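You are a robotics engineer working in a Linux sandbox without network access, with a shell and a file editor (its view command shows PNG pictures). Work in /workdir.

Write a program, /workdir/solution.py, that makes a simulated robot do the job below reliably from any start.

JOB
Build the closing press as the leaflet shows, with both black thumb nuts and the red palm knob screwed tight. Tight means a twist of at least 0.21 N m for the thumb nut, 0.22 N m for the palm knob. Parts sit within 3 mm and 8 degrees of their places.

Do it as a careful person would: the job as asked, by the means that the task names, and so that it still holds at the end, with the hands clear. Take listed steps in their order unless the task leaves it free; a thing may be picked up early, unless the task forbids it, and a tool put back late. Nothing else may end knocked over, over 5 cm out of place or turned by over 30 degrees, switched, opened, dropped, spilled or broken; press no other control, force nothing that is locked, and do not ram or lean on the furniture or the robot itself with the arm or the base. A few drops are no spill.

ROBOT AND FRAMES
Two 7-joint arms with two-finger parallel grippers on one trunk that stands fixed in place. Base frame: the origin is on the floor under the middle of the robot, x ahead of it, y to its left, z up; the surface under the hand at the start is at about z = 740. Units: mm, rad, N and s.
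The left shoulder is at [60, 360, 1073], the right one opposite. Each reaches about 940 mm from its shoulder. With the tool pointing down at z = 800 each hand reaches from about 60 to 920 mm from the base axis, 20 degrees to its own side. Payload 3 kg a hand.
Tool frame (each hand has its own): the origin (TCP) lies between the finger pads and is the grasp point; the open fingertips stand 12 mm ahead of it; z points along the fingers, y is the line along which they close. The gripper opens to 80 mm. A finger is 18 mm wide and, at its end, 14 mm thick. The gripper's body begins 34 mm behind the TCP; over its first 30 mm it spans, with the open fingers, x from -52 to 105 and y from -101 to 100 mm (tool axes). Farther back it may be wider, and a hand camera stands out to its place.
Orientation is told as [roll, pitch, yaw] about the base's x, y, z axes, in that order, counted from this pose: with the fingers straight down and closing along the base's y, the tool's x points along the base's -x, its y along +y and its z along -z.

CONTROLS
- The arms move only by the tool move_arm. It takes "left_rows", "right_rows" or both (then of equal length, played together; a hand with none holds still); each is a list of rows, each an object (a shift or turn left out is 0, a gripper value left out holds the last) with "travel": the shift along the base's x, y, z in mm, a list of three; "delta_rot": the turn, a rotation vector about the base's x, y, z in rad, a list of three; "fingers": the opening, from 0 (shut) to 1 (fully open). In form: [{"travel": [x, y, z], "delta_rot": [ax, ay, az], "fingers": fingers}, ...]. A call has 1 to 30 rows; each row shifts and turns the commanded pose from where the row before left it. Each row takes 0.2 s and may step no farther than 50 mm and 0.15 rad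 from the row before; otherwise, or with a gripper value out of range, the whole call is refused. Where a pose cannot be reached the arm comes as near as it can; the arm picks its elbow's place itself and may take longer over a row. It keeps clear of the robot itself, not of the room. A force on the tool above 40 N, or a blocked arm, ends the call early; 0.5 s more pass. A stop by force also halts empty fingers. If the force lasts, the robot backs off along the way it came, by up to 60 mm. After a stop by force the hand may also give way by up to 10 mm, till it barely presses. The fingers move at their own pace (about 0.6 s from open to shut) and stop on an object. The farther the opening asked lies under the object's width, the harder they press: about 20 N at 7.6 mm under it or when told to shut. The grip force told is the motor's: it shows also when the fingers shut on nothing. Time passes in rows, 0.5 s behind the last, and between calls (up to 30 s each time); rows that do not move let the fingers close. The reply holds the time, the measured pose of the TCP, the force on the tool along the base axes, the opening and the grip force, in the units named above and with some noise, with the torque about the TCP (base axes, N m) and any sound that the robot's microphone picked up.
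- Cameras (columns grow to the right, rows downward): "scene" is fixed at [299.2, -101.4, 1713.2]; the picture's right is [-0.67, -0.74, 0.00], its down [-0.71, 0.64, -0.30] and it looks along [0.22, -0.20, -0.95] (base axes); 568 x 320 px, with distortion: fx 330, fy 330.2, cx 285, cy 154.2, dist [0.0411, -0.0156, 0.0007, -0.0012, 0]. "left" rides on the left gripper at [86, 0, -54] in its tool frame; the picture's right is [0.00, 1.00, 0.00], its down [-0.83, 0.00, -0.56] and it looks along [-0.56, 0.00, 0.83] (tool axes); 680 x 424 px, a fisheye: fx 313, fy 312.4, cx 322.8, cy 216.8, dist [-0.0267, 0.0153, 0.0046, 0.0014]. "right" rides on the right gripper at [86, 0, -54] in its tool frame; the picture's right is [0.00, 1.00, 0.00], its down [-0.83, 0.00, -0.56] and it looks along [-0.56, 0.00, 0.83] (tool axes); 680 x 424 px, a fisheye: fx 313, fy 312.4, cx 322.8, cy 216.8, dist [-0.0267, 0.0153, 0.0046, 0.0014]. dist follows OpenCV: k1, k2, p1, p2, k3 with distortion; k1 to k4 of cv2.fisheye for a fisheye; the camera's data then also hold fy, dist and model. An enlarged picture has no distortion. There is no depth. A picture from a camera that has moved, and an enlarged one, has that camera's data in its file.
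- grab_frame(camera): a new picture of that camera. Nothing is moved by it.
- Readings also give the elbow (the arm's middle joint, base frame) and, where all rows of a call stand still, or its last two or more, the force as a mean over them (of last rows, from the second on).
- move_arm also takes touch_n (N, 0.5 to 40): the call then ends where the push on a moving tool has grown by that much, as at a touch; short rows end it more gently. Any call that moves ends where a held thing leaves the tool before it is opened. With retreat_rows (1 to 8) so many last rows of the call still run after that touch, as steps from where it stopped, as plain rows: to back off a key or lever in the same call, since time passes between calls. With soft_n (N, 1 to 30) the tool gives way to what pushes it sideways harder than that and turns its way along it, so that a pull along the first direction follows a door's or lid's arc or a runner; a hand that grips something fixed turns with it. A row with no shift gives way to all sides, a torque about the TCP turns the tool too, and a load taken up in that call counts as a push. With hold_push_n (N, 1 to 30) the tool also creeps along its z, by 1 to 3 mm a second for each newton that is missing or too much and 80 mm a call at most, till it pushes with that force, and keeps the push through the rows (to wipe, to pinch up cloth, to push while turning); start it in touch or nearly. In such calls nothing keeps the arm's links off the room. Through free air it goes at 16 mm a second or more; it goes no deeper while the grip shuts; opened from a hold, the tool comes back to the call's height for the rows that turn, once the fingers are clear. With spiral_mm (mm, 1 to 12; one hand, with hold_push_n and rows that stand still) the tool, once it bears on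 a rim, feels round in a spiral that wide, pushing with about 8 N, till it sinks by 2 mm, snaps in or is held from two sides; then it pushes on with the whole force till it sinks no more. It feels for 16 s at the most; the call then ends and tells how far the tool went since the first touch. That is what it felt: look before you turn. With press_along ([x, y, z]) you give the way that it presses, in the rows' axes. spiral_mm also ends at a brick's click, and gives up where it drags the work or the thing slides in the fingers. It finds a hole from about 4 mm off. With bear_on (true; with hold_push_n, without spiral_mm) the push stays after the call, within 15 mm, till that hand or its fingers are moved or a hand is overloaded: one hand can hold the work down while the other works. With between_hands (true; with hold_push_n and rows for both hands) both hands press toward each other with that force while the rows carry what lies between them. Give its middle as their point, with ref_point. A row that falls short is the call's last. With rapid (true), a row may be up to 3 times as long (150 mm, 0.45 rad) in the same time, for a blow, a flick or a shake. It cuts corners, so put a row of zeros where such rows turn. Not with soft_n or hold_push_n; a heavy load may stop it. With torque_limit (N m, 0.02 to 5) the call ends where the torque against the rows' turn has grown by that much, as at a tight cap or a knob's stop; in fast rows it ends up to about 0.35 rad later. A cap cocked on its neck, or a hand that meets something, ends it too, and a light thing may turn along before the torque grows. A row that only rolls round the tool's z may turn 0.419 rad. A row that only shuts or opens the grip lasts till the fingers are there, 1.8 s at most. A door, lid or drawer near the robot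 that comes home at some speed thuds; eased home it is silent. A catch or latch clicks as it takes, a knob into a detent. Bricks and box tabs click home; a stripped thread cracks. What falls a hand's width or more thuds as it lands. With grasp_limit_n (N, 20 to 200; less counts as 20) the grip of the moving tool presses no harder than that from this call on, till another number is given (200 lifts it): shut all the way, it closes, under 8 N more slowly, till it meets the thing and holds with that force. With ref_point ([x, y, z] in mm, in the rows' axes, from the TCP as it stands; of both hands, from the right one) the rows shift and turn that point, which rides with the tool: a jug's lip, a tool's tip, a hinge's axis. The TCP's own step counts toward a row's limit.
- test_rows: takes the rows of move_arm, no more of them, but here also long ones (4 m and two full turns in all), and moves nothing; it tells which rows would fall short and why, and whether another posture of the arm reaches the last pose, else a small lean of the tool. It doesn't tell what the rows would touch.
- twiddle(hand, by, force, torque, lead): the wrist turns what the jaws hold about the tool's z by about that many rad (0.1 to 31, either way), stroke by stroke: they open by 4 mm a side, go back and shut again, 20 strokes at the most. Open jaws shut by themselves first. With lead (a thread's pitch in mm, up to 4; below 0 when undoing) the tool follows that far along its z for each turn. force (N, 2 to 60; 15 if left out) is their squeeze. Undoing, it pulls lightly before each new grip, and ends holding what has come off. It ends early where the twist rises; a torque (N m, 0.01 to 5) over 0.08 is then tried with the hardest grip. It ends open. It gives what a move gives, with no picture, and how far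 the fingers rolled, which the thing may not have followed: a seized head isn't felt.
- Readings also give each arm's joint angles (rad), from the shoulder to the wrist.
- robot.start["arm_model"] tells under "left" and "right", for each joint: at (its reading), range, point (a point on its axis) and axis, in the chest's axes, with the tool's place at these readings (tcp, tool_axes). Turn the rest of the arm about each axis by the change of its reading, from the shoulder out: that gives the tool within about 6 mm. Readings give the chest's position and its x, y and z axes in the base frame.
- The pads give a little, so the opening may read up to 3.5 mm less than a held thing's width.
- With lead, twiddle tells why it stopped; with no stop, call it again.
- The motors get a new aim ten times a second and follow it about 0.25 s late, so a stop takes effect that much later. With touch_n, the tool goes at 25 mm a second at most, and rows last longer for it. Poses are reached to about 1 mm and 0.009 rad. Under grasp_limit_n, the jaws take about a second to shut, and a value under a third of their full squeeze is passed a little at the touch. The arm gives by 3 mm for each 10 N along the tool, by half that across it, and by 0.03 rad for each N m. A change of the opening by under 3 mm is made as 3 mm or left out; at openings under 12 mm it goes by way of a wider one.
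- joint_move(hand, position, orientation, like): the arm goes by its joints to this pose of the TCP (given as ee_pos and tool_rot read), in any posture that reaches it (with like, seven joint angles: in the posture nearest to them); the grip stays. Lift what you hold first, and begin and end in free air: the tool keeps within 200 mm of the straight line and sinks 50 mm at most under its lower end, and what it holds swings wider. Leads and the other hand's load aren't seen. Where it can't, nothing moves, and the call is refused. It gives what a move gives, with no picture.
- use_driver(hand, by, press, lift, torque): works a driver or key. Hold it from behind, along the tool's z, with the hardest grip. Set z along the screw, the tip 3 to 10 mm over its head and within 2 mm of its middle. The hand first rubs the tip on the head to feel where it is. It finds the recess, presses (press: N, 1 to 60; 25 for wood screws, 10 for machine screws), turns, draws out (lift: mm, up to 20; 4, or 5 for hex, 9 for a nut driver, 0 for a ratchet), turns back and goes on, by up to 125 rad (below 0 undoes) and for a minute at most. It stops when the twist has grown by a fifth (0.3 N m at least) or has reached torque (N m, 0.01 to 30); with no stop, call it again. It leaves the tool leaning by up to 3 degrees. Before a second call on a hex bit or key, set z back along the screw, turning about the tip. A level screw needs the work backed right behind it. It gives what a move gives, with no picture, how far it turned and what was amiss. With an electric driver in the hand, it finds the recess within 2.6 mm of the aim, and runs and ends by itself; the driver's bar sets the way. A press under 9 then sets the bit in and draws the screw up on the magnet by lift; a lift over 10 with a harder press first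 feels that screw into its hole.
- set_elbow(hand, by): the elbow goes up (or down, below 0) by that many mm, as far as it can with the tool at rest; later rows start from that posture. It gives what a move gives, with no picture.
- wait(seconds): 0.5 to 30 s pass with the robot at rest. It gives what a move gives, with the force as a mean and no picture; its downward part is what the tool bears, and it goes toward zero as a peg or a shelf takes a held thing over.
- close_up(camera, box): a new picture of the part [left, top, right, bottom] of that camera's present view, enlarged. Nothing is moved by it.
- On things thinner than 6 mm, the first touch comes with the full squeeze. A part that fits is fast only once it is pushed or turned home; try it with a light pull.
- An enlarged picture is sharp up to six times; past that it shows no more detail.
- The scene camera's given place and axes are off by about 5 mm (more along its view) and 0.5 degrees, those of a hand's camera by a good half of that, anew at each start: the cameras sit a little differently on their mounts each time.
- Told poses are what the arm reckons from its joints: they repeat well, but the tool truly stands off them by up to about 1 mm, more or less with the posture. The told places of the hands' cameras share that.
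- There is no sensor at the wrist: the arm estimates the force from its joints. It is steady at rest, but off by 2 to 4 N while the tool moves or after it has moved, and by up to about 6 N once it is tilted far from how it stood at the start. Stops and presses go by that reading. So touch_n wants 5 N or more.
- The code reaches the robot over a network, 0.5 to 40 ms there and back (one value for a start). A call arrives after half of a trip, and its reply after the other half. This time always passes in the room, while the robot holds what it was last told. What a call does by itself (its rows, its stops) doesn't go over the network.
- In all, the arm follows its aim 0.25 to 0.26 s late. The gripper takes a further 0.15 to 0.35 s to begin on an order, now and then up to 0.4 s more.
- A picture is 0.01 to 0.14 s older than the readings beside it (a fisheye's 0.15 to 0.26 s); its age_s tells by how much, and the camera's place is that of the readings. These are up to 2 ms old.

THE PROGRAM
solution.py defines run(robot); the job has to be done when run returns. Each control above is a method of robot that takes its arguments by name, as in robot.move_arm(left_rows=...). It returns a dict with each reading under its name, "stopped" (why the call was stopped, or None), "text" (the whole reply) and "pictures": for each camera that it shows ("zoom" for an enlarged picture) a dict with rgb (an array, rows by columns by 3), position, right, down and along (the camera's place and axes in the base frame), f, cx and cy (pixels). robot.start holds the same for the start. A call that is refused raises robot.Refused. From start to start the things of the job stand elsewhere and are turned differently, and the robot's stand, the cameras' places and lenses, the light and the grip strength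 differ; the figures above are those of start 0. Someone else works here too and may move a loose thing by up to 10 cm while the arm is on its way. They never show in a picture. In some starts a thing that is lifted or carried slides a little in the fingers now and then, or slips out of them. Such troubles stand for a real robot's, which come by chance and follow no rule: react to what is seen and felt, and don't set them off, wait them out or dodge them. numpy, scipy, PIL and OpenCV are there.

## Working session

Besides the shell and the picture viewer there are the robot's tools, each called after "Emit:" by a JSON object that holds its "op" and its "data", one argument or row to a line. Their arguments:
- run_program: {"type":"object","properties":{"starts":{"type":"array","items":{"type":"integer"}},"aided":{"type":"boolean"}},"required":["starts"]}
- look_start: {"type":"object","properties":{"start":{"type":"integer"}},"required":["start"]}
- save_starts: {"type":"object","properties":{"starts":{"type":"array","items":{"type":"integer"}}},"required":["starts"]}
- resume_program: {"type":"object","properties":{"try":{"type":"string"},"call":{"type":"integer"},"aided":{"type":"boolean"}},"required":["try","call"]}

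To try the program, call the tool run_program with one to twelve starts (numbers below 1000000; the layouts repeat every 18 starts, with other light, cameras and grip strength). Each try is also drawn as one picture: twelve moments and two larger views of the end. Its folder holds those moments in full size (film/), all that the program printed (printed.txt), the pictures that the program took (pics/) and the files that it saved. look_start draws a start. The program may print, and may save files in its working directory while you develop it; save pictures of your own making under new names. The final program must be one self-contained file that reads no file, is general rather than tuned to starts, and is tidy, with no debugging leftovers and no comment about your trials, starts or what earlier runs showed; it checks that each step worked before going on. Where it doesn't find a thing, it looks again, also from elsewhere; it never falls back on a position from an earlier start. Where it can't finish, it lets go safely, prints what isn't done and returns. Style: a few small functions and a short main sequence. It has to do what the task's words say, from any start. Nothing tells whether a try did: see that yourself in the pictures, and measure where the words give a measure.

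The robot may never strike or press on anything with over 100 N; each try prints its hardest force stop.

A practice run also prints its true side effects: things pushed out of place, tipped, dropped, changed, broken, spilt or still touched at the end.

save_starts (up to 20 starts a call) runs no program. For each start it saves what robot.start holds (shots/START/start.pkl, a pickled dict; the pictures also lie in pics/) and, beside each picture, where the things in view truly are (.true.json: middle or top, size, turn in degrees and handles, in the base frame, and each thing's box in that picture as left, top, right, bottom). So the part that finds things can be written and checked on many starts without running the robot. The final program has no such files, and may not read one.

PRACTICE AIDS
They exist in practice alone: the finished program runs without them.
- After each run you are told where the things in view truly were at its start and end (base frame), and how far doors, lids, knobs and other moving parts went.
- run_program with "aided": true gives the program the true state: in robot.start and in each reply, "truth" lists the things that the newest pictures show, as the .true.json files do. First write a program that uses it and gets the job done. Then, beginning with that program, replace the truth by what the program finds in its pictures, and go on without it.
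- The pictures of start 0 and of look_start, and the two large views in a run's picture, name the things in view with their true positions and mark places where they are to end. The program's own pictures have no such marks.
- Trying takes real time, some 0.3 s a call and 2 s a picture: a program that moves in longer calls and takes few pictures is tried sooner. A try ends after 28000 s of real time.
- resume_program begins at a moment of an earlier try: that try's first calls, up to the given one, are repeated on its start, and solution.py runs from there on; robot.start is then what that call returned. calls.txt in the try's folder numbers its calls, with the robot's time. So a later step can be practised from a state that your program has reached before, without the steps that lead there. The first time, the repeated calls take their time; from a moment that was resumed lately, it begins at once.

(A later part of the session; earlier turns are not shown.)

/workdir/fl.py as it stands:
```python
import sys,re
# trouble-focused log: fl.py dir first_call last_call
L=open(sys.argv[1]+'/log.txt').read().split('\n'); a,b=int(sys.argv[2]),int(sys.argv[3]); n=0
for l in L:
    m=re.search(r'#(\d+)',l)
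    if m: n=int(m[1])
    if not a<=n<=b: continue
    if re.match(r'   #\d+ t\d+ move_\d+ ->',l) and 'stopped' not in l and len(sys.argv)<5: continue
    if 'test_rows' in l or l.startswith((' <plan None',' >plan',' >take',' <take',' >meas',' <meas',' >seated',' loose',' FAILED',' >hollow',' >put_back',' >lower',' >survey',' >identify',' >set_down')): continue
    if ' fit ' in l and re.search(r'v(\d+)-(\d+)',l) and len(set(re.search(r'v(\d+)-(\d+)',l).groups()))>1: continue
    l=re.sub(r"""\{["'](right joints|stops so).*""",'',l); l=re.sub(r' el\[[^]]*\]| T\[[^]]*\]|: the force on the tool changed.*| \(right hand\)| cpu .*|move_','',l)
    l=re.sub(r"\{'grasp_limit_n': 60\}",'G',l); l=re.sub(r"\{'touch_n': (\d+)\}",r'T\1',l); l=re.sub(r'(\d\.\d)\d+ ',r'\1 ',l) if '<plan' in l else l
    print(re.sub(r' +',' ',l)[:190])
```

```bash
cd /workdir && python - <<'E'
import re,glob
for s in (60,123,126,130,132):
    L=open(f'/workdir/runs/018_start{s}/log.txt').read().split('\n')
    for i,l in enumerate(L):
        if 'left the tool' in l and l.startswith('   #'):
            t=[x for x in L[:i] if x.startswith(' >take')][-1]
            print(s,re.sub(' +',' ',t[t.index('('):])[:110],'|',re.sub(' +',' ',re.search(r'-> (\[[^]]*\])',l)[1]),re.search(r'row \d+',l)[0],re.search(r'move_\d+',l)[0])
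for s in (122,128,130):
    L=open(f'/workdir/runs/018_start{s}/log.txt').read().split('\n')
    for i,l in enumerate(L):
        if 'passed its limit' in l and l.startswith('   #'):
            print(s,[x for x in L[:i] if x.startswith('STEP')][-1]); 
            for x in L[i-2:i+2]: print('   ',re.sub(r" el\[[^]]*\]| T\[[^]]*\]|\{.(right j|stops so).*|\(the readings.*",'',re.sub(' +',' ',x))[:170])
E
python fl.py runs/018_start128 55 200 | sed -E 's/rot\[[^]]*\] //; s/ d \[[^]]*\]//; s/F\[[^]]*\] //' | cut -c1-150 | grep -v -E "^ >(shift|prepare)" | head -40
```

```text
60 ((keeper bar [ 360.29 -383.95 739.95 3.02]) Grip(24,2.0,0.0,0.00) [ 360.29 -383.95 754.56 -0.12 0.15]) | [ 359.7 -383.8 864.5] row 5 move_10
123 ((fallen lock nest [ 439.58 -421.32 740. 1.57]) Grip(19,3.5,-15.0,0.00) [ 439.57 -436.32 755.5 1.57 0. ]) | [ 450.5 -410.3 935. ] row 10 move_30
123 ((stop collar [ 635.59 -127.74 739.95 0.04]) Grip(22,12.0,0.0,0.00) [ 635.59 -127.74 763.95 0.85 0. ]) | [ 635.8 -127.2 933.8] row 9 move_9
126 ((die block [ 429.17 -336.69 739.98 1.59]) Grip(36,5.0,-32.0,0.00) [ 429.73 -368.68 757.59 1.59 0.15]) | [ 429.1 -367.8 909.7] row 7 move_10
130 ((lock nest [ 665.97 -295.98 740.02 1.57]) Grip(26,13.0,0.0,1.57) [ 665.97 -295.98 765.02 -0. 0. ]) | [ 665. -295.5 934.1] row 8 move_9
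130 ((ram plate [ 620.88 -297.8 740. 1.59]) Grip(40,2.0,0.0,0.00) [ 620.88 -297.8 754. 1.59 0. ]) | [ 621.2 -296.7 863.1] row 5 move_10
132 ((ram plate [ 619.7 -345.55 740.02 1.64]) Grip(8,22.0,0.0,-0.80) [ 619.7 -345.55 774.02 0.84 0. ]) | [ 619.3 -343.6 847.4] row 4 move_9
122 STEP t437 #278 (return spring base 80)
     #299 t483 move_3 -> [ 425.3 -441.2 934.9] rot[ 0.01 -0.55 1.59] F[ 0. 1. -2.] op30.8 gf0 
     #300 t489 move_30{'touch_n': 10} -> [ 425.8 -441.4 815. ] rot[ 0.01 -0.55 1.6 ] F[-0. 0. -1.] op30.8 gf0 
     #301 t493 move_17{'touch_n': 10} -> [ 425.5 -441.2 755.5] rot[ 0.01 -0.55 1.6 ] F[ 0. 0. -0.] op30.8 gf0 stopped in row 17 (right hand): the force on the tool passed its
     #302 t494 move_1{'grasp_limit_n': 60} -> [ 425.5 -441.2 755.4] rot[ 0.01 -0.55 1.6 ] F[ 0. 1. -1.] op20.7 gf37 
128 STEP t566 #331 (lock nest die block 18)
     #345 t588 move_7 -> [ 421.8 -281.4 817.7] rot[ 0. -0. -1.74] F[ 0. -2. 1.] op18.5 gf20 
     #346 t590 move_14{'touch_n': 7} -> [ 421.6 -281.2 803.2] rot[ 0. -0. -1.74] F[ 0. -0. 0.] op18.5 gf20 stopped in row 8 (right hand): the force on the tool changed by as 
     #347 t594 move_3{'hold_push_n': 8, 'spiral_mm': 4, 'press_along': [0, 0, -1]} -> [ 422.7 -280.3 788.4] rot[ 0. -0. -1.74] F[1. 0. 2.] op18.5 gf20 stopped in row 3 (right
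     #348 t595 move_3{'touch_n': 7} -> [ 422.6 -280.5 789.2] rot[ 0. -0. -1.74] F[1. 0. 1.] op18.5 gf20 
130 STEP t192 #119 (lock nest die block -18)
     #133 t212 move_7 -> [ 494.3 -307.9 818. ] rot[0. 0. 1.56] F[2. 1. 1.] op18.5 gf36 
     #134 t215 move_14{'touch_n': 7} -> [ 494.5 -307.9 799.9] rot[0. 0. 1.57] F[ 2. 1. -1.] op18.5 gf35 stopped in row 10 (right hand): the force on the tool changed by as mu
     #135 t221 move_3{'hold_push_n': 8, 'spiral_mm': 4, 'press_along': [0, 0, -1]} -> [ 495.7 -308.6 788.5] rot[-0. 0. 1.56] F[0. 1. 3.] op18.5 gf36 stopped in row 3 (right h
     #136 t222 move_3{'touch_n': 7} -> [ 495.8 -308.6 788.5] rot[-0. 0. 1.56] F[0. 0. 2.] op18.5 gf35 
 fit f017 palm knob v25-25 [ 227.12 -487.92 740. -0. ] q 0.99
 <identify (palm knob [ 227.12 -487.92 740. -0. ])
 missing ()
 <plan ((die block [ 264.3 -266.0 740.0 1.52]) Grip(36,5.0,32.0,0.00) [ 266.1 -234.1 757.9 1.5 0.3 ] [ 411.5 -475.5 757.9 -0.1 0.3 ])
 meas f018 die block v26-27 [ 263.63 -265.95 740.02 1.52] q [0.97 0.04] NONE
Looking again: the die block is no longer where it was.
 #65 t113 joint0{'position': [410.4, -430.5, 1000.2], 'orientation': [0, 0, 0], 'like': [-0.237, -0.497, 0.042, 2.765, 0.026, 0.874, -0.218]} -> [ 410
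 missing (die block)
Looking again: no die block was found.
 #100 t179 joint0{'position': [410.4, -430.5, 1000.2], 'orientation': [0, 0, 0], 'like': [-0.237, -0.497, 0.042, 2.765, 0.026, 0.874, -0.218]} -> [ 41
 missing (die block)
Looking again: no die block was found.
 #136 t245 joint0{'position': [410.4, -430.5, 1000.2], 'orientation': [0, 0, 0], 'like': [-0.237, -0.497, 0.042, 2.765, 0.026, 0.874, -0.218]} -> [ 41
 missing (die block)
Looking again: no die block was found.
 #172 t309 joint0{'position': [410.4, -430.5, 1000.2], 'orientation': [0, 0, 0], 'like': [-0.237, -0.497, 0.042, 2.765, 0.026, 0.874, -0.218]} -> [ 41
```

```bash
cd /workdir && wc -l press.py && sed -n 1,330p press.py
```

```text
919 press.py
"""Builds the closing press with the right arm, finding every part with that hand's camera.

A part's pose is (x, y, z of its underside, yaw). A hand pose is (x, y, z, yaw, tilt), the tilt
being about the line along which the fingers close, so that a part held that way stays upright.
"""
from contextlib import suppress
from dataclasses import dataclass, replace
from itertools import product

import cv2
import numpy as np
from scipy import ndimage
from scipy.linalg import eigvalsh
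from scipy.optimize import least_squares
from scipy.spatial import Delaunay, cKDTree
from scipy.spatial.transform import Rotation

TABLE = 740.0
TRAVEL = 935.0      # height of the hand between places
SHOULDER = np.array([60.0, -360.0, 1073.0])
DOWN = np.diag([-1.0, 1.0, -1.0])
SNUG, TIGHT = 0.3, 0.45  # N m to which a nut or the knob is run down, and then nipped up
SLIDE = 13.0        # how far a part may have slid down in the fingers
SLANT = -0.55       # tilt at which a fallen part is taken, to be tilted upright
TRIES = 8


class Failed(Exception):
    """A step did not work."""


# ---------------------------------------------------------------- the parts

def ring(radius, z, x=0.0):
    """A level circle as rows of (x, y, z, normal x, normal y)."""
    a = np.linspace(0, 2 * np.pi, int(6.3 * radius), endpoint=False)
    return np.c_[x + radius * np.cos(a), radius * np.sin(a), z + 0 * a, np.cos(a), np.sin(a)]


def oblong(length, width, z, x=0.0, corner=1.0):
    """A level rectangle without its corners, in the same form."""
    a, b = (np.linspace(corner - s / 2, s / 2 - corner, int(s - 2 * corner)) for s in (length, width))
    return np.vstack([np.c_[x + a, s * width / 2 + 0 * a, z + 0 * a, 0 * a, s + 0 * a] for s in (-1, 1)]
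                     + [np.c_[x + s * length / 2 + 0 * b, b, z + 0 * b, s + 0 * b, 0 * b] for s in (-1, 1)])


@dataclass
class Grip:
    width: float        # of the part between the pads
    tips: float         # height of the fingertips over the part's underside
    along: float = 0.0  # from the part's middle toward the hand's heading
    turn: float = 0.0   # of the hand against the part's length

    @property
    def opening(self):
        return self.width + 9


@dataclass(eq=False)
class Kind:
    name: str
    size: tuple                 # length and width
    rims: list                  # the edges of its top face, the outer one first
    colour: tuple               # log brightness, red/green and green/blue, against the table's
    grips: tuple = ()           # the best one first
    heights: tuple = (0, 0, 0)  # its underside over the table where it meets its place, is let go, and ends
    studs: tuple = ()           # what stands out over the top face
    lean: float = 0.0           # of a fallen part: the turn that stands it on its +x end

    def __post_init__(self):
        self.round, self.edges = self.size[0] == self.size[1], np.vstack(self.rims)
        self.entry, self.let_go, self.seat = self.heights
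        self.upright, self.period = self, np.pi


def fallen(upright, size, rims, colour, along, lean=np.pi / 2, tips=3.5):
    """A kind of part as it looks lying on its side, with the place near its upper end where it is held."""
    grips = [Grip(size[1], tips, along), Grip(size[1], tips, -along, np.pi)]
    grips += [Grip(size[0], tips, turn=turn) for turn in (np.pi / 2, -np.pi / 2)]
    kind = Kind("fallen " + upright.name, size, rims, colour, grips, studs=(oblong(size[0], 4, size[1]),), lean=lean)
    kind.upright, kind.period = upright, 2 * np.pi
    return kind


def headed(length, head, widths, z):
    """The outline of a lying bolt: its head at -x, its shank at +x."""
    shank = oblong(length - head, widths[1], z, head / 2)
    return [oblong(head, widths[0], z, (head - length) / 2), shank[shank[:, 3] >= 0]]


BASE = Kind("base", (210, 90), [oblong(210, 90, 20), ring(4.8, 20, -45), ring(4.8, 20, 45)], (-0.1, -0.73, 0),
            studs=(ring(6, 112, -80), ring(6, 112, 80)))
BLOCK = Kind("die block", (116, 36), [oblong(116, 36, 16), ring(4.8, 16, -45), ring(4.8, 16, 45),
                                      oblong(27.5, 20.5, 16, -18), oblong(27.5, 20.5, 16, 18)], (0.03, -1.03, -1.05),
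             [Grip(36, 5, along) for along in (0, -32, 32)], (23, 20, 20))
PIN = Kind("locating pin", (14, 14), [ring(7, 38)], (-0.3, -0.18, -0.27), [Grip(14, 20)], (36, 18, 10))
NEST = Kind("lock nest", (26, 19), [oblong(26, 19, 27), oblong(20, 13, 27)], (0.6, -0.25, -0.26),
            [Grip(19, 13), Grip(26, 13, turn=np.pi / 2)], (36, 26, 20))
COLLAR = Kind("stop collar", (21.6, 21.6), [ring(10.8, 28), ring(6.7, 28)], (0.18, 0.03, 0.7),
              [Grip(21.6, 12)], (112, 58, 20))
SPRING = Kind("return spring", (21.6, 21.6), [ring(10.8, 34), ring(7.3, 34)], (0.05, 0.03, 0.95),
              [Grip(21.6, 19)], (112, 51, 48))
PLATE = Kind("ram plate", (196, 40), [oblong(196, 40, 12, corner=7), ring(7, 12, -80), ring(7, 12, 80),
                                      ring(4.8, 12, -18), ring(4.8, 12, 18)], (0.5, -0.29, -0.33),
             [Grip(40, 2)] + [Grip(8, 22, turn=turn) for turn in (1.57, 0.8, -0.8, 0)], (112, 84, 84), (ring(4, 44),))
NUT = Kind("thumb nut", (29.4, 29.4), [ring(14.7, 16), ring(4.3, 16)], (-0.43, -0.22, -0.3),
           [Grip(29.4, 3)], (112, 103, 96))
PUNCH = Kind("punch", (14, 14), [ring(7, 44)], (0.5, -0.22, -0.26), [Grip(14, 27)], (96, 71, 62))
BAR = Kind("keeper bar", (62, 24), [oblong(62, 24, 10, corner=5), ring(4.8, 10)], (-0.08, 0.45, 1.1),
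           [Grip(24, 2), Grip(62, 2, turn=np.pi / 2), Grip(24, 2, -15), Grip(24, 2, 15)], (128, 106, 106))
KNOB = Kind("palm knob", (44, 44), [ring(22, 30)], (-0.34, 1.22, -0.12), [Grip(44, 14)], (128, 123, 116), (ring(17, 37),))
FALLEN = [fallen(PIN, (38, 14), headed(38, 12, (14, 8), 7), (-0.55, -0.15, -0.22), -14, 1.45),
          fallen(PUNCH, (44, 14), headed(44, 10, (14, 8), 7), (0.1, -0.15, -0.17), -18, 1.48),
          fallen(COLLAR, (28, 21.6), [oblong(28, 21.6, 11, corner=2)], (-0.3, 0.17, 0.85), -15),
          fallen(SPRING, (35, 21.6), [oblong(34, 21, 11, corner=2)], (-0.3, 0.05, 1.0), -14),
          fallen(NEST, (27, 26), [oblong(27, 26, 19)], NEST.colour, -15),
          fallen(NEST, (27, 19), [oblong(27, 19, 26)], NEST.colour, -15),
          fallen(KNOB, (36, 44), headed(36, 16, (44, 25), 22), KNOB.colour, -11, 1.36, 9)]

# The leaflet's order: the part, the part that it is lined up with, and its place along the press.
STEPS = [(BLOCK, BASE, 0), (PIN, BLOCK, -45), (PIN, BLOCK, 45), (NEST, BLOCK, -18), (NEST, BLOCK, 18),
         (COLLAR, BASE, -80), (COLLAR, BASE, 80), (SPRING, BASE, -80), (SPRING, BASE, 80), (PLATE, BASE, 0),
         (NUT, PLATE, -80), (NUT, PLATE, 80), (PUNCH, PLATE, -18), (PUNCH, PLATE, 18), (BAR, PLATE, 0),
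         (KNOB, PLATE, 0)]


def postures(kind):
    return [kind] + [other for other in FALLEN if other.upright is kind]


def heading(yaw):
    return np.array([np.cos(yaw), np.sin(yaw), 0.0])


def bearing(pose):
    """The direction from the shoulder to a place."""
    return np.arctan2(pose[1] - SHOULDER[1], pose[0] - SHOULDER[0])


def nearest(angle, to, period):
    return to + (angle - to + period / 2) % period - period / 2


def placed(edges, pose):
    c, s = np.cos(pose[3]), np.sin(pose[3])
    turn = np.array([[c, s], [-s, c]])
    return np.c_[edges[:, :2] @ turn + pose[:2], edges[:, 2] + pose[2], edges[:, 3:] @ turn]


def slot(guide, kind, along):
    """The pose in which a part ends, from the pose of the part that it is lined up with."""
    return np.r_[guide[:2] + along * heading(guide[3])[:2], TABLE + kind.seat, guide[3]]


def tops(kind, pose):
    return placed(np.vstack([kind.rims[0], *kind.studs])[::2], pose)[:, :3]


def body(kind, pose, floor=TABLE):
    """Points whose hull is the part, as far as it stands above a given height."""
    top = placed(kind.rims[0][::2], pose)[:, :3]
    return np.vstack([top, top * [1, 1, 0] + [0, 0, max(pose[2], floor)]])


# ---------------------------------------------------------------- the hand

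def axes(pose):
    return Rotation.from_euler("ZY", pose[3:]).as_matrix() @ DOWN


def hand_boxes(opening):
    """Fingers, body, motor, camera, its bracket and the wrist, as (low, high) corners in the tool frame."""
    gap = opening / 2
    fingers = [[(-w, gap, z0), (w, gap + thick, z1)] for w, thick, z0, z1 in
               ((9, 14, -4, 12), (10, 20, -12, -4), (11, 26, -34, -12))]
    fingers += [[(x0, -y1, z0), (x1, -y0, z1)] for (x0, y0, z0), (x1, y1, z1) in fingers]
    return np.array(fingers + [[(-21, -101, -95), (21, 101, -34)], [(-52, -17, -80), (-21, 17, -44)],
                               [(75, -15, -82), (106, 15, -50)], [(52, -15, -95), (80, 15, -72)],
                               [(21, -15, -100), (52, 15, -80)], [(-46, -46, -260), (46, 46, -100)]])


def gaps(pose, opening, points):
    """How far each point is from the hand."""
    low, high = hand_boxes(opening).transpose(1, 0, 2)
    local = ((points - pose[:3]) @ axes(pose))[:, None]
    return np.sqrt((np.maximum(np.maximum(low - local, local - high), 0) ** 2).sum(2).min(1))


def strain(pose):
    """0 for a pose that the arm reaches with ease, 1 at the end of its reach or of its wrist's turn."""
    tool = axes(pose)[:, 2]
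    wrist = pose[:3] - 207 * tool
    stretch = np.hypot(np.linalg.norm(np.cross(wrist - SHOULDER, tool)) - 88, (wrist - SHOULDER) @ tool)
    outward = tool @ heading(bearing(wrist))
    return max(0, (250 - stretch) / 28, (stretch - 670) / 42, (abs(pose[3] - bearing(wrist) - 0.785) - 2.45) / 0.4,
               (outward - (stretch - 350) / 900) / 0.15 if outward > 0.05 else 0)


def apart(one, other):
    """The largest difference between two hand poses, a hundredth of a rad counting as 1 mm."""
    return np.abs((one - other) * [1, 1, 1, 100, 100]).max()


def raised(pose, z=TRAVEL):
    return np.r_[pose[:2], z, pose[3:]]


class Arm:
    """The right arm. It keeps track of the commanded pose, from which the rows count."""

    def __init__(self, robot):
        self.robot = robot
        self.aim = np.zeros(5)
        self.take(robot.start)

    def take(self, reply, trust=1.0):
        """Notes a reply and draws the commanded pose toward the measured one."""
        tool = Rotation.from_euler("xyz", reply["right_tool_rot"]).as_matrix()
        tcp = np.array(reply["right_ee_pos"], float)
        yaw = nearest(np.arctan2(-tool[0, 1], tool[1, 1]), bearing(tcp) + 0.785, 2 * np.pi)
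        self.pose = np.r_[tcp, yaw, np.arctan2(-tool[2, 0], tool[2, 2])]
        self.tool = tool @ DOWN
        self.opening, self.gripping = reply["right_opening"], reply["right_grip_force"] > 3
        self.stopped = reply.get("stopped") or ""
        if self.stopped or apart(self.pose, self.aim) > 2.5:
            trust = 1.0
        self.aim = self.aim + trust * (self.pose - self.aim)
        self.aim_tool = self.tool if trust == 1 else axes(self.aim)
        return reply

    def rows(self, poses, step, turn):
        rows, last, tool = [], self.aim, self.aim_tool
        for goal in poses:
            count = 1 + int(max(np.linalg.norm((goal - last)[:3]) / step, np.linalg.norm((goal - last)[3:]) / turn))
            for pose in np.linspace(last, goal, count + 1)[1:]:
                rows.append({"travel": (pose - last)[:3].tolist(),
                             "delta_rot": Rotation.from_matrix(axes(pose) @ tool.T).as_rotvec().tolist()})
                last, tool = pose, axes(pose)
        return rows

    def reaches(self, *poses):
        return "every row is in reach" in self.robot.test_rows(right_rows=self.rows(poses, 900, 1.2))["text"]

    def move(self, *poses, step=40, opening=None, **options):
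        """Goes through the poses and settles; False if something stopped it."""
        for path in (poses, poses[-1:]):
            rows = self.rows(path, step, 0.13) + [{}, {}]
            if opening is not None:
                rows[0]["fingers"] = min(opening / 80, 1)
            for first in range(0, len(rows), 30):
                reply = self.robot.move_arm(right_rows=rows[first:first + 30], **options)
                if reply["stopped"]:
                    break
            self.aim = np.array(path[-1], float)
            self.take(reply, 0 if options else 0.4)
            if options or self.stopped or apart(self.pose, path[-1]) < 2:
                break
        return not self.stopped

    def fingers(self, opening):
        self.take(self.robot.move_arm(right_rows=[{"fingers": min(opening / 80, 1)}], grasp_limit_n=60), 0)

    def feel_in(self):
        """Presses the held part down, feeling round for its hole; True if it sank or is held from the sides."""
        self.take(self.robot.move_arm(right_rows=[{}] * 3, hold_push_n=8, spiral_mm=4, press_along=[0, 0, -1]))
        return "sank" in self.stopped

    def rise(self):
        return self.move(raised(self.aim, max(self.aim[2], TRAVEL)), step=25)

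    def unwind(self):
        """Goes back to the start's pose and posture, since steep tilts can leave a joint at its end."""
        start = self.robot.start
        self.rise()
        self.move(np.r_[start["right_ee_pos"], 0, 0])
        with suppress(self.robot.Refused):
            self.take(self.robot.joint_move(hand="right", position=list(start["right_ee_pos"]), orientation=[0, 0, 0],
                                            like=list(start["right_joint angles"])))


# ---------------------------------------------------------------- seeing

class View:
    """A picture as log brightness, two log colour ratios and a mask that leaves out the hand."""

    def __init__(self, picture, mount, hidden):
        self.picture = picture
        self.remount(mount)
        rgb = cv2.GaussianBlur(picture["rgb"].astype(np.float32), (0, 0), 0.7)
        red, green, blue = cv2.split(np.log(rgb + 0.15 * np.median(rgb) + 2))
        mask = np.ones(red.shape, np.float32)
        if "dist" in picture:
            rows, columns = np.indices(red.shape)
            mask[(np.hypot(columns - picture["cx"], rows - picture["cy"]) > 330) | (rows > 375)] = 0
        for points in hidden:
            cv2.fillConvexPoly(mask, cv2.convexHull(self.project(points).clip(-9000, 9000).astype(np.int32)), 0)
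        self.image = cv2.merge([(red + green + blue) / 3, 1.5 * (red - green), 1.5 * (green - blue), mask])

    def remount(self, mount):
        """Corrects the told place of the camera by a shift and a turn in its own axes."""
        told = np.array([self.picture[key] for key in ("right", "down", "along")]).T
        self.position = self.picture["position"] + told @ mount[:3]
        self.axes = told @ Rotation.from_rotvec(mount[3:]).as_matrix()

    def project(self, points):
        return pixels(self.picture, (points - self.position) @ self.axes)

    def sample(self, points):
        return cv2.remap(self.image, np.float32(self.project(points))[None], None, cv2.INTER_LINEAR)[0]

    def plan(self, corner, shape, cell, z):
        """The picture laid on a level grid, and how much each cell of it counts."""
        x, y = (corner[i] + cell * (8 * np.arange(-1, shape[i] // 8 + 2) + 3.5) for i in (0, 1))
        grid = np.stack(np.broadcast_arrays(x[:, None], y, z), -1)
        steep = (self.position[2] - z) / np.linalg.norm(grid - self.position, axis=2)
        maps = cv2.resize(np.dstack([self.project(grid), steep]).astype(np.float32), None, fx=8, fy=8)
        u, v, steep = cv2.split(maps[8:8 + shape[0], 8:8 + shape[1]])
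        image = cv2.remap(self.image, u, v, cv2.INTER_LINEAR)
        return image[..., :3], steep * cv2.erode(np.float32(image[..., 3] > 0.99), None)


def pixels(picture, rays):
    """Where rays in the camera's axes fall in a fisheye or an enlarged picture."""
    centre = np.array([picture["cx"], picture["cy"]])
    if "dist" not in picture:
        return centre + picture["f"] * rays[..., :2] / np.maximum(rays[..., 2:], 1)
    off = np.linalg.norm(rays[..., :2], axis=-1, keepdims=True) + 1e-9
    angle = np.arctan2(off, rays[..., 2:])
    bent = angle * np.polyval([*picture["dist"][3::-1], 1], angle ** 2)
    return centre + [picture["f"], picture["fy"]] * bent * rays[..., :2] / off
```

```bash
cd /workdir && sed -n 330,640p press.py
```

```text
    return centre + [picture["f"], picture["fy"]] * bent * rays[..., :2] / off


def focus(views, corner, shape, cell, z):
    """Mean edge vectors and colours of a level plane: only edges at that height agree between the views."""
    edge = colour = total = 0
    for view in views:
        image, weight = view.plan(corner, shape, cell, z)
        slope = np.dstack([cv2.Sobel(image, -1, 0, 1, scale=0.125), cv2.Sobel(image, -1, 1, 0, scale=0.125)])
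        strength = np.einsum("ijk,ijk->ij", slope, slope)
        edge = edge + slope * (weight / np.sqrt(strength + 0.0012 * cell))[..., None]
        colour, total = colour + image * weight[..., None], total + weight
    return edge / (total[..., None] + 0.04 * len(views)), colour / (total[..., None] + 1e-6)


def detect(views, kind, corner, extent):
    """The likely poses of a kind of part on the table, as (score, kind, pose), the best first."""
    cell = 2 if kind.size[0] > 100 else 1
    shape = [int(side / cell) for side in extent]
    edge, colour = focus(views, corner, shape, cell, TABLE + kind.rims[0][0, 2])
    field = ((edge[..., :3] + 1j * edge[..., 3:]) ** 2).sum(2)
    half = int(np.hypot(*kind.size) / 2 / cell) + 2
    best, yaws = np.full(shape, -1.0), np.zeros(shape)
    for yaw in [0] if kind.round else np.arange(0, kind.period, 1.8 / half):
        rim = placed(kind.edges, [0, 0, 0, yaw])
        pattern = np.zeros((2 * half + 1, 2 * half + 1), np.complex64)
        np.add.at(pattern, tuple(np.round(rim[:, :2].T / cell + half).astype(int)), (rim[:, 3:] @ [1, 1j]) ** 2 / len(rim))
        score = sum(cv2.filter2D(part(field).copy(), -1, part(pattern).copy(), borderType=cv2.BORDER_CONSTANT)
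                    for part in (np.real, np.imag))
        yaws[score > best], best = yaw, np.maximum(best, score)
    wood = np.median(colour[colour[..., 0] > 0][::7], axis=0)
    found = []
    while len(found) < 100 and best.max() > 0.12:
        at = np.unravel_index(best.argmax(), best.shape)
        pose = np.r_[corner + cell * np.array(at), TABLE, yaws[at]]
        rim = placed(kind.rims[0], pose)
        inside = np.round((rim[:, :2] - 1.8 * cell * rim[:, 3:] - corner) / cell).astype(int).clip(0, np.array(shape) - 1)
        seen = np.median(colour[tuple(inside.T)], axis=0) - wood
        miss = (seen - kind.colour) / (np.array([0.4, 0.2, 0.2]) + 0.2 * np.abs(kind.colour))
        found.append((best[at] * np.exp(-0.25 * miss @ miss) * (0.8 if kind.lean else 1), kind, pose))
        cv2.circle(best, (int(at[1]), int(at[0])), 12 // cell, -1, -1)
    return sorted(found, key=lambda item: -item[0])


def lying_spring(view, guess):
    """The pose of a spring that lies on its side, from its patch of colour since its coils hide its outline; or None."""
    corner, colour = guess[:2] - 50, np.array(SPRING.colour[1:])
    hue = view.plan(corner, (200, 200), 0.5, TABLE + 14)[0][..., 1:]
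    patch = np.uint8((hue - np.median(hue, axis=(0, 1))) @ colour > 0.5 * colour @ colour)
    patch = cv2.morphologyEx(patch, cv2.MORPH_CLOSE, np.ones((7, 7)))
    for outline in cv2.findContours(patch, cv2.RETR_EXTERNAL, cv2.CHAIN_APPROX_NONE)[0]:
        centre, sides, angle = cv2.minAreaRect(np.float32(corner + 0.5 * outline[:, 0, ::-1]))
        if np.linalg.norm(centre - guess[:2]) < 20 and 30 < max(sides) < 42 and 18 < min(sides) < 27:
            return np.r_[centre, TABLE, np.radians(angle + 90 * (sides[1] > sides[0]))]
    return None


def relief(views, corner, extent):
    """The top edges of whatever stands on the table: each line of sight keeps its best focused point."""
    shape, levels = [int(side / 2) for side in extent], TABLE + np.arange(0, 140, 4)
    points, strength = [], []
    for z in levels:
        sharp = cv2.blur(np.linalg.norm(focus(views, corner, shape, 2, z)[0], axis=2), (2, 2))
        cells = np.argwhere(sharp > 0.4)
        points.append(np.c_[corner + 2 * cells - 1, np.full(len(cells), z)])
        strength.append(sharp[sharp > 0.4])
    points, strength = np.vstack(points), np.concatenate(strength)
    wins = seen = 0
    for view in views:
        at = tuple(np.round(view.project(points)).astype(int)[:, ::-1].clip(0, np.array(view.image.shape[:2]) - 1).T)
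        best = np.zeros(view.image.shape[:2], np.float32)
        np.maximum.at(best, at, strength)
        visible = (view.image[..., 3][at] > 0) & (at[0] > 0)
        wins, seen = wins + visible * (strength > 0.85 * cv2.dilate(best, None)[at]), seen + visible
    points = points[(wins >= np.maximum(0.65 * seen, 4)) & (strength > 0.45) & (points[:, 2] > TABLE + 12)]
    return points[cKDTree(points).query_ball_point(points, 12, return_length=True) > 30]


def candidates(views, kinds, points, corner, extent):
    """Finds of all postures of the given kinds; those amid other things count for less."""
    found = []
    for posture in (posture for kind in dict.fromkeys(kinds) for posture in postures(kind)):
        for score, kind, pose in detect(views, posture, corner, extent):
            around = (covers(kind, pose, points, 18) & ~covers(kind, pose, points, 7)).sum() if score > 0.1 else 0
            found.append((score / (1 + (around / 4 / (sum(kind.size) + 50)) ** 4), kind, pose))
    return [item for item in found if item[0] > 0.1]


def nearest_edges(view, rim, reach):
    """For each point of an outline: the picture's edge beside it, the way across in mm a pixel, and its weight."""
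    at = view.project(rim[:, :3])
    along = view.project(rim[:, :3] + 0.1 * np.c_[-rim[:, 4], rim[:, 3], 0 * rim[:, 3]]) - at
    along /= np.linalg.norm(along, axis=1, keepdims=True)
    across = np.c_[along[:, 1], -along[:, 0]]
    scale = view.picture["f"] / np.linalg.norm(rim[:, :3] - view.position, axis=1).mean()
    blur = max(1.0, 0.1 * reach * scale)
    offsets = np.arange(-int(reach * scale + 3 * blur), int(reach * scale + 3 * blur) + 1)
    lines = at[:, None] + offsets[:, None] * across[:, None]
    profile = np.mean([cv2.remap(view.image, np.float32(lines + side * scale * along[:, None]), None, cv2.INTER_LINEAR)
                       for side in (-0.4, -0.2, 0, 0.2, 0.4)], axis=0)
    step = 2.5 * blur * np.linalg.norm(ndimage.gaussian_filter1d(profile[..., :3], blur, axis=1, order=1), axis=2)
    peaks = (step[:, 1:-1] >= step[:, :-2]) & (step[:, 1:-1] > step[:, 2:])
    merit = peaks * (step / (step + 0.12) * np.exp(-0.5 * (offsets / (reach * scale)) ** 2))[:, 1:-1]
    pick = merit.argmax(1) + 1
    before, peak, after = (step[np.arange(len(rim)), pick + k] for k in (-1, 0, 1))
    offset = offsets[pick] + np.clip(0.5 * (before - after) / np.minimum(before - 2 * peak + after, -1e-9), -1, 1)
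    weight = peak ** 2 / (peak ** 2 + 0.08 ** 2)
    return at + offset[:, None] * across, across / scale, np.where(profile[..., 3].min(1) > 0.99, weight, 0)


def fit(views, edges, guess, reach, lift=0.2, mount=None):
    """Fits an outline, and if asked the camera's mount, to the pictures' edges.

    Gives the pose (followed by the mount) and the share of the visible outline that lies on an edge,
    counted in the direction in which it is least."""
    start = values = np.r_[guess, [] if mount is None else mount]
    spread = np.array([30, 30, lift, 1, 3, 3, 3, 0.005, 0.005, 0.005])[:len(start)]
    pull = 0.15 * np.sqrt(len(edges))

    def misses(values):
        points = placed(edges, values)[:, :3]
        for view in views if mount is not None else ():
            view.remount(values[4:])
        return np.concatenate([((view.project(points) - at) * across).sum(1) for view, (at, across, _) in zip(views, found)])

    for reach in np.geomspace(reach, 0.8, 5):
        found = [nearest_edges(view, placed(edges, values), reach) for view in views]
        weight = np.concatenate([item[2] for item in found])
        values = least_squares(lambda v: np.r_[weight * misses(v), pull * (v - start) / spread], values, x_scale=spread,
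                               loss=lambda e: robust(e, len(start)), f_scale=0.2 * reach, max_nfev=15).x
    normals = np.tile(edges[:, 3:], (len(views), 1))
    good, visible = ((normals.T * share) @ normals for share in (weight * (np.abs(misses(values)) < 0.4), 0.9 * (weight > 0) + 0.1))
    return values, eigvalsh(good, visible)[0]


def measure(views, kind, guess, reach, lift=0.2):
    """A part's pose near a guess, or None if its outline does not show there in each picture."""
    pose = fit(views, kind.edges, guess, reach, lift)[0]
    return pose if min(fit([view], kind.edges, pose, 1.2)[1] for view in views) > 0.18 else None


def robust(squares, exempt):
    """Cauchy loss with its derivatives, but plain squares for the last few terms."""
    loss = np.array([np.log1p(squares), 1 / (1 + squares), -1 / (1 + squares) ** 2])
    loss[:, -exempt:] = [squares[-exempt:], np.ones(exempt), np.zeros(exempt)]
    return loss


# ---------------------------------------------------------------- choosing a grasp

def covers(kind, pose, points, margin):
    """Which points lie over a part or within a margin of it."""
    local = (points[:, :2] - pose[:2]) @ np.array([heading(pose[3])[:2], heading(pose[3] + np.pi / 2)[:2]]).T
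    return (np.abs(local) < np.array(kind.size) / 2 + margin).all(1)


def columns(points, pose):
    """Points that fill the space under the given tops, around a part."""
    points = points[np.linalg.norm(points[:, :2] - pose[:2], axis=1) < 280]
    points = (points[:, None] - np.outer(np.arange(0, 160, 12), [0, 0, 1])).reshape(-1, 3)
    return points[points[:, 2] > pose[2]]


def holding(pose, grip, yaw, tilt):
    """The hand's pose on a part."""
    return np.r_[pose[:3] + grip.along * heading(yaw) + [0, 0, grip.tips + 12 * np.cos(tilt) + 5 * abs(np.sin(tilt))], yaw, tilt]


def square_to(kind, pose, grip, yaw):
    """The hand's yaw nearest to the given one that suits a grip on a part."""
    return yaw if kind.round else nearest(pose[3] + grip.turn, yaw, kind.period)


def approaches(kind, grip, tilt, pose, known, clutter):
    """The best hand poses on a part for one grip and tilt, as (cost, pose), cheapest first."""
    known, clutter = (points[points[:, 2] > pose[2] + (grip.tips - 1 if tilt < 0.7 else 0)] for points in (known, clutter))
    wish = 12 if pose[2] < TABLE + 5 else 7
    found = []
    for yaw in np.arange(-2.6, 4.4, 0.15) if kind.round else (-2.3, 0.8, 3.9):
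        hand = holding(pose, grip, square_to(kind, pose, grip, yaw), tilt)
        effort = max(strain(hand), strain(raised(hand)) - 0.5)
        room = gaps(hand, grip.opening, known).min(initial=99) if effort < 1.3 else 0
        if room > 0.35 * wish:
            crowd = np.maximum(8 - gaps(hand, grip.opening, clutter), 0).sum() / (35 if kind.lean else 100)
            found.append((max(wish - room, 0) ** 2 / 16 + crowd + 3 * effort ** 2 + 0.1 * abs(hand[3] - 0.8), hand))
    return sorted(found, key=lambda item: item[0])[:3]


def ways(kind, result):
    """The grips and tilts, at the start and at the end, with which a part is moved or else stood up."""
    if result is kind:
        return [((grip, tilt),) * 2 for grip, tilt in product(kind.grips, (0, 0.15, -0.15, 0.3, -0.3, 0.45, 0.6))]
    grip = kind.grips[0]
    return [((grip, SLANT), (Grip(grip.width, kind.size[0] / 2 - grip.along - 10.5, 5), SLANT + kind.lean))]


# ---------------------------------------------------------------- the job

class Job:
    def __init__(self, robot):
        self.robot, self.arm = robot, Arm(robot)
        self.lens, self.mount = robot.start["pictures"]["right"], np.zeros(6)
        self.base, self.bench, self.clutter, self.bumps = None, None, np.zeros((0, 3)), []
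        self.loose, self.missing, self.done = [], [], []
        self.load, self.taken_at, self.surveys, self.attempt = [], None, 0, 0

    def go(self, *poses, **options):
        if not self.arm.move(*poses, **options):
            raise Failed(f"the arm was stopped: {self.arm.stopped}")

    def built(self):
        return [(kind, slot(self.base, kind, along)) for kind, _, along in self.done]

    def parts(self):
        return [(BASE, self.base)] + self.built() + self.loose

    # ------------------------------------------------------------ looking

    def look(self, part=None):
        """A picture of the hand's camera: the whole of it, or enlarged around a part."""
        arm = self.arm
        corners = np.array(list(product((0, 0.5, 1), repeat=3)))
        boxes = [low - 1.5 + corners * (high - low + 3) for low, high in hand_boxes(arm.opening)[:6]]
        hidden = [box @ arm.tool.T + arm.pose[:3] for box in boxes + self.load]
        if part is None:
            return View(self.robot.grab_frame(camera="right")["pictures"]["right"], self.mount, hidden)
        points = placed(part[0].edges, part[1])[:, :3]
        hidden += [body(*other, points[0, 2]) for other in self.built() if body(*other)[0, 2] > points[0, 2] + 1]
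        rays = (points - arm.pose[:3]) @ arm.tool - [86, 0, -54]
        at = pixels(self.lens, rays @ np.array([[0, 1, 0], [-0.827, 0, -0.562], [-0.562, 0, 0.827]]).T)
        half = min(np.ptp(at, axis=0).max() / 2 + 30, 205)
        centre = np.clip((at.min(0) + at.max(0)) / 2, half, np.array(self.lens["rgb"].shape[1::-1]) - half)
        picture = self.robot.close_up(camera="right", box=[*(centre - half).tolist(), *(centre + half).tolist()])
        return View(picture["pictures"]["zoom"], self.mount, hidden)

    def views_from(self, poses, part=None):
        views = []
        for pose in poses:
            self.go(pose)
            views.append(self.look(part))
        return views

    def views_beside(self, hand, part):
        """Two views from either side of a hand pose, at travel height and with the fingers out of the way."""
        middle = raised(hand) + np.r_[100 * max(np.sin(hand[4]), 0) * heading(hand[3]), 0, 0]
        side = np.r_[55 * heading(hand[3] + np.pi / 2), 0, 0]
        return self.views_from(sorted((middle + side, middle - side), key=lambda p: apart(p, self.arm.aim)), part)

    def find_base(self):
        """Finds the base from high up, then looks at it from all sides to learn how the camera sits."""
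        for x in (400, 520, 330):
            views = self.views_from([np.array([x + dx, y, 1080, 0, 0.2]) for dx, y in ((0, -520), (70, -350), (0, -180))])
            for score, _, pose in detect(views, BASE, np.array([200, -700]), (720, 720))[:1]:
                if score > 0.2 and self.calibrate(pose):
                    return
        raise Failed("the base was not found")

    def calibrate(self, pose):
        stands = [(0, 0, -110), (0, 0, 110), (-1.5, 50, 0), (0, 30, 0), (1.5, 50, 0), (3.0, 50, 0)]
        views = self.views_from([np.r_[pose[:2] - (back * heading(yaw) + side * heading(yaw + np.pi / 2))[:2], 910, yaw, 0]
                                 for yaw, back, side in stands], (BASE, pose))
        values, quality = fit(views, BASE.edges, pose, 8, mount=self.mount)
        if quality > 0.3:
            self.base, self.mount = values[:4], values[4:]
        return quality > 0.3

    def sweep(self):
        """Pictures of the table around the press, from another direction each time."""
        self.arm.unwind()
        yaw = (1.45, 1.15, 1.8)[self.surveys % 3]
        self.surveys += 1
        poses = []
        for i, y in enumerate(self.base[1] + np.linspace(-330, 420, 16)):
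            near, far = (SHOULDER[0] + np.sqrt(max(r ** 2 - (y - SHOULDER[1]) ** 2, 200 ** 2)) for r in (320, 730))
            near, far = max(near, self.base[0] - 200), min(far, self.base[0] + 130)
            poses.append(np.array([near + (far - near) * (0.5 + 0.5 * np.sin(1.8 * i)), y, 985, yaw, 0.3]))
        return self.views_from(poses)

    def survey(self):
        """Notes where the press stands, the loose parts that are still needed, and whatever else is on the table."""
        views = self.sweep()
        for score, _, pose in detect(views, BASE, self.base[:2] - 230, (460, 460))[:1]:
            pose = fit(views, BASE.edges, np.r_[pose[:3], nearest(pose[3], self.base[3], np.pi)], 4)[0]
            if score > 0.2 and np.abs((pose - self.base) * [1, 1, 0, 100]).max() > 2.5:
                self.base = pose
        area = self.base[:2] - [300, 390], (600, 820)
        points = relief(views, *area)
        self.loose, self.missing = [], [kind for kind, _, _ in STEPS[len(self.done):]]
        found = candidates(views, self.missing, points, *area)
        for score, kind, pose in sorted(found, key=lambda item: -item[0] / (1 + self.foreign(*item[1:])))[:60]:
            if kind.upright in self.missing and not any(covers(*other, pose[None], 4)[0] for other in self.parts()):
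                sure = score > 0.38 and not kind.lean
                if part := (kind, fit(views, kind.edges, pose, 2.5)[0]) if sure else self.identify(kind, pose):
                    self.loose.append(part)
                    self.missing.remove(kind.upright)
        self.note_clutter(points)

    def foreign(self, kind, pose):
        """Above 0 for a find that lies where something other than a part was seen before."""
        return min(covers(kind, pose, self.clutter, 0).sum() / 4, 3)

    def note_clutter(self, points):
        """Keeps the tops of all that is not a part, and the stretch of the table that the parts show to be there."""
        self.bench = self.bench or Delaunay(np.vstack([tops(*part)[:, :2] for part in self.parts()]))
        for other in self.parts():
            points = points[~covers(*other, points, 8)]
        points = points[np.argsort(-points[:, 2])]
        self.clutter = points[np.unique(points[:, :2] // 5, axis=0, return_index=True)[1]]

    def identify(self, kind, guess):
        """Looks straight down on a doubtful find; gives the part as it stands or lies there, or None."""
```

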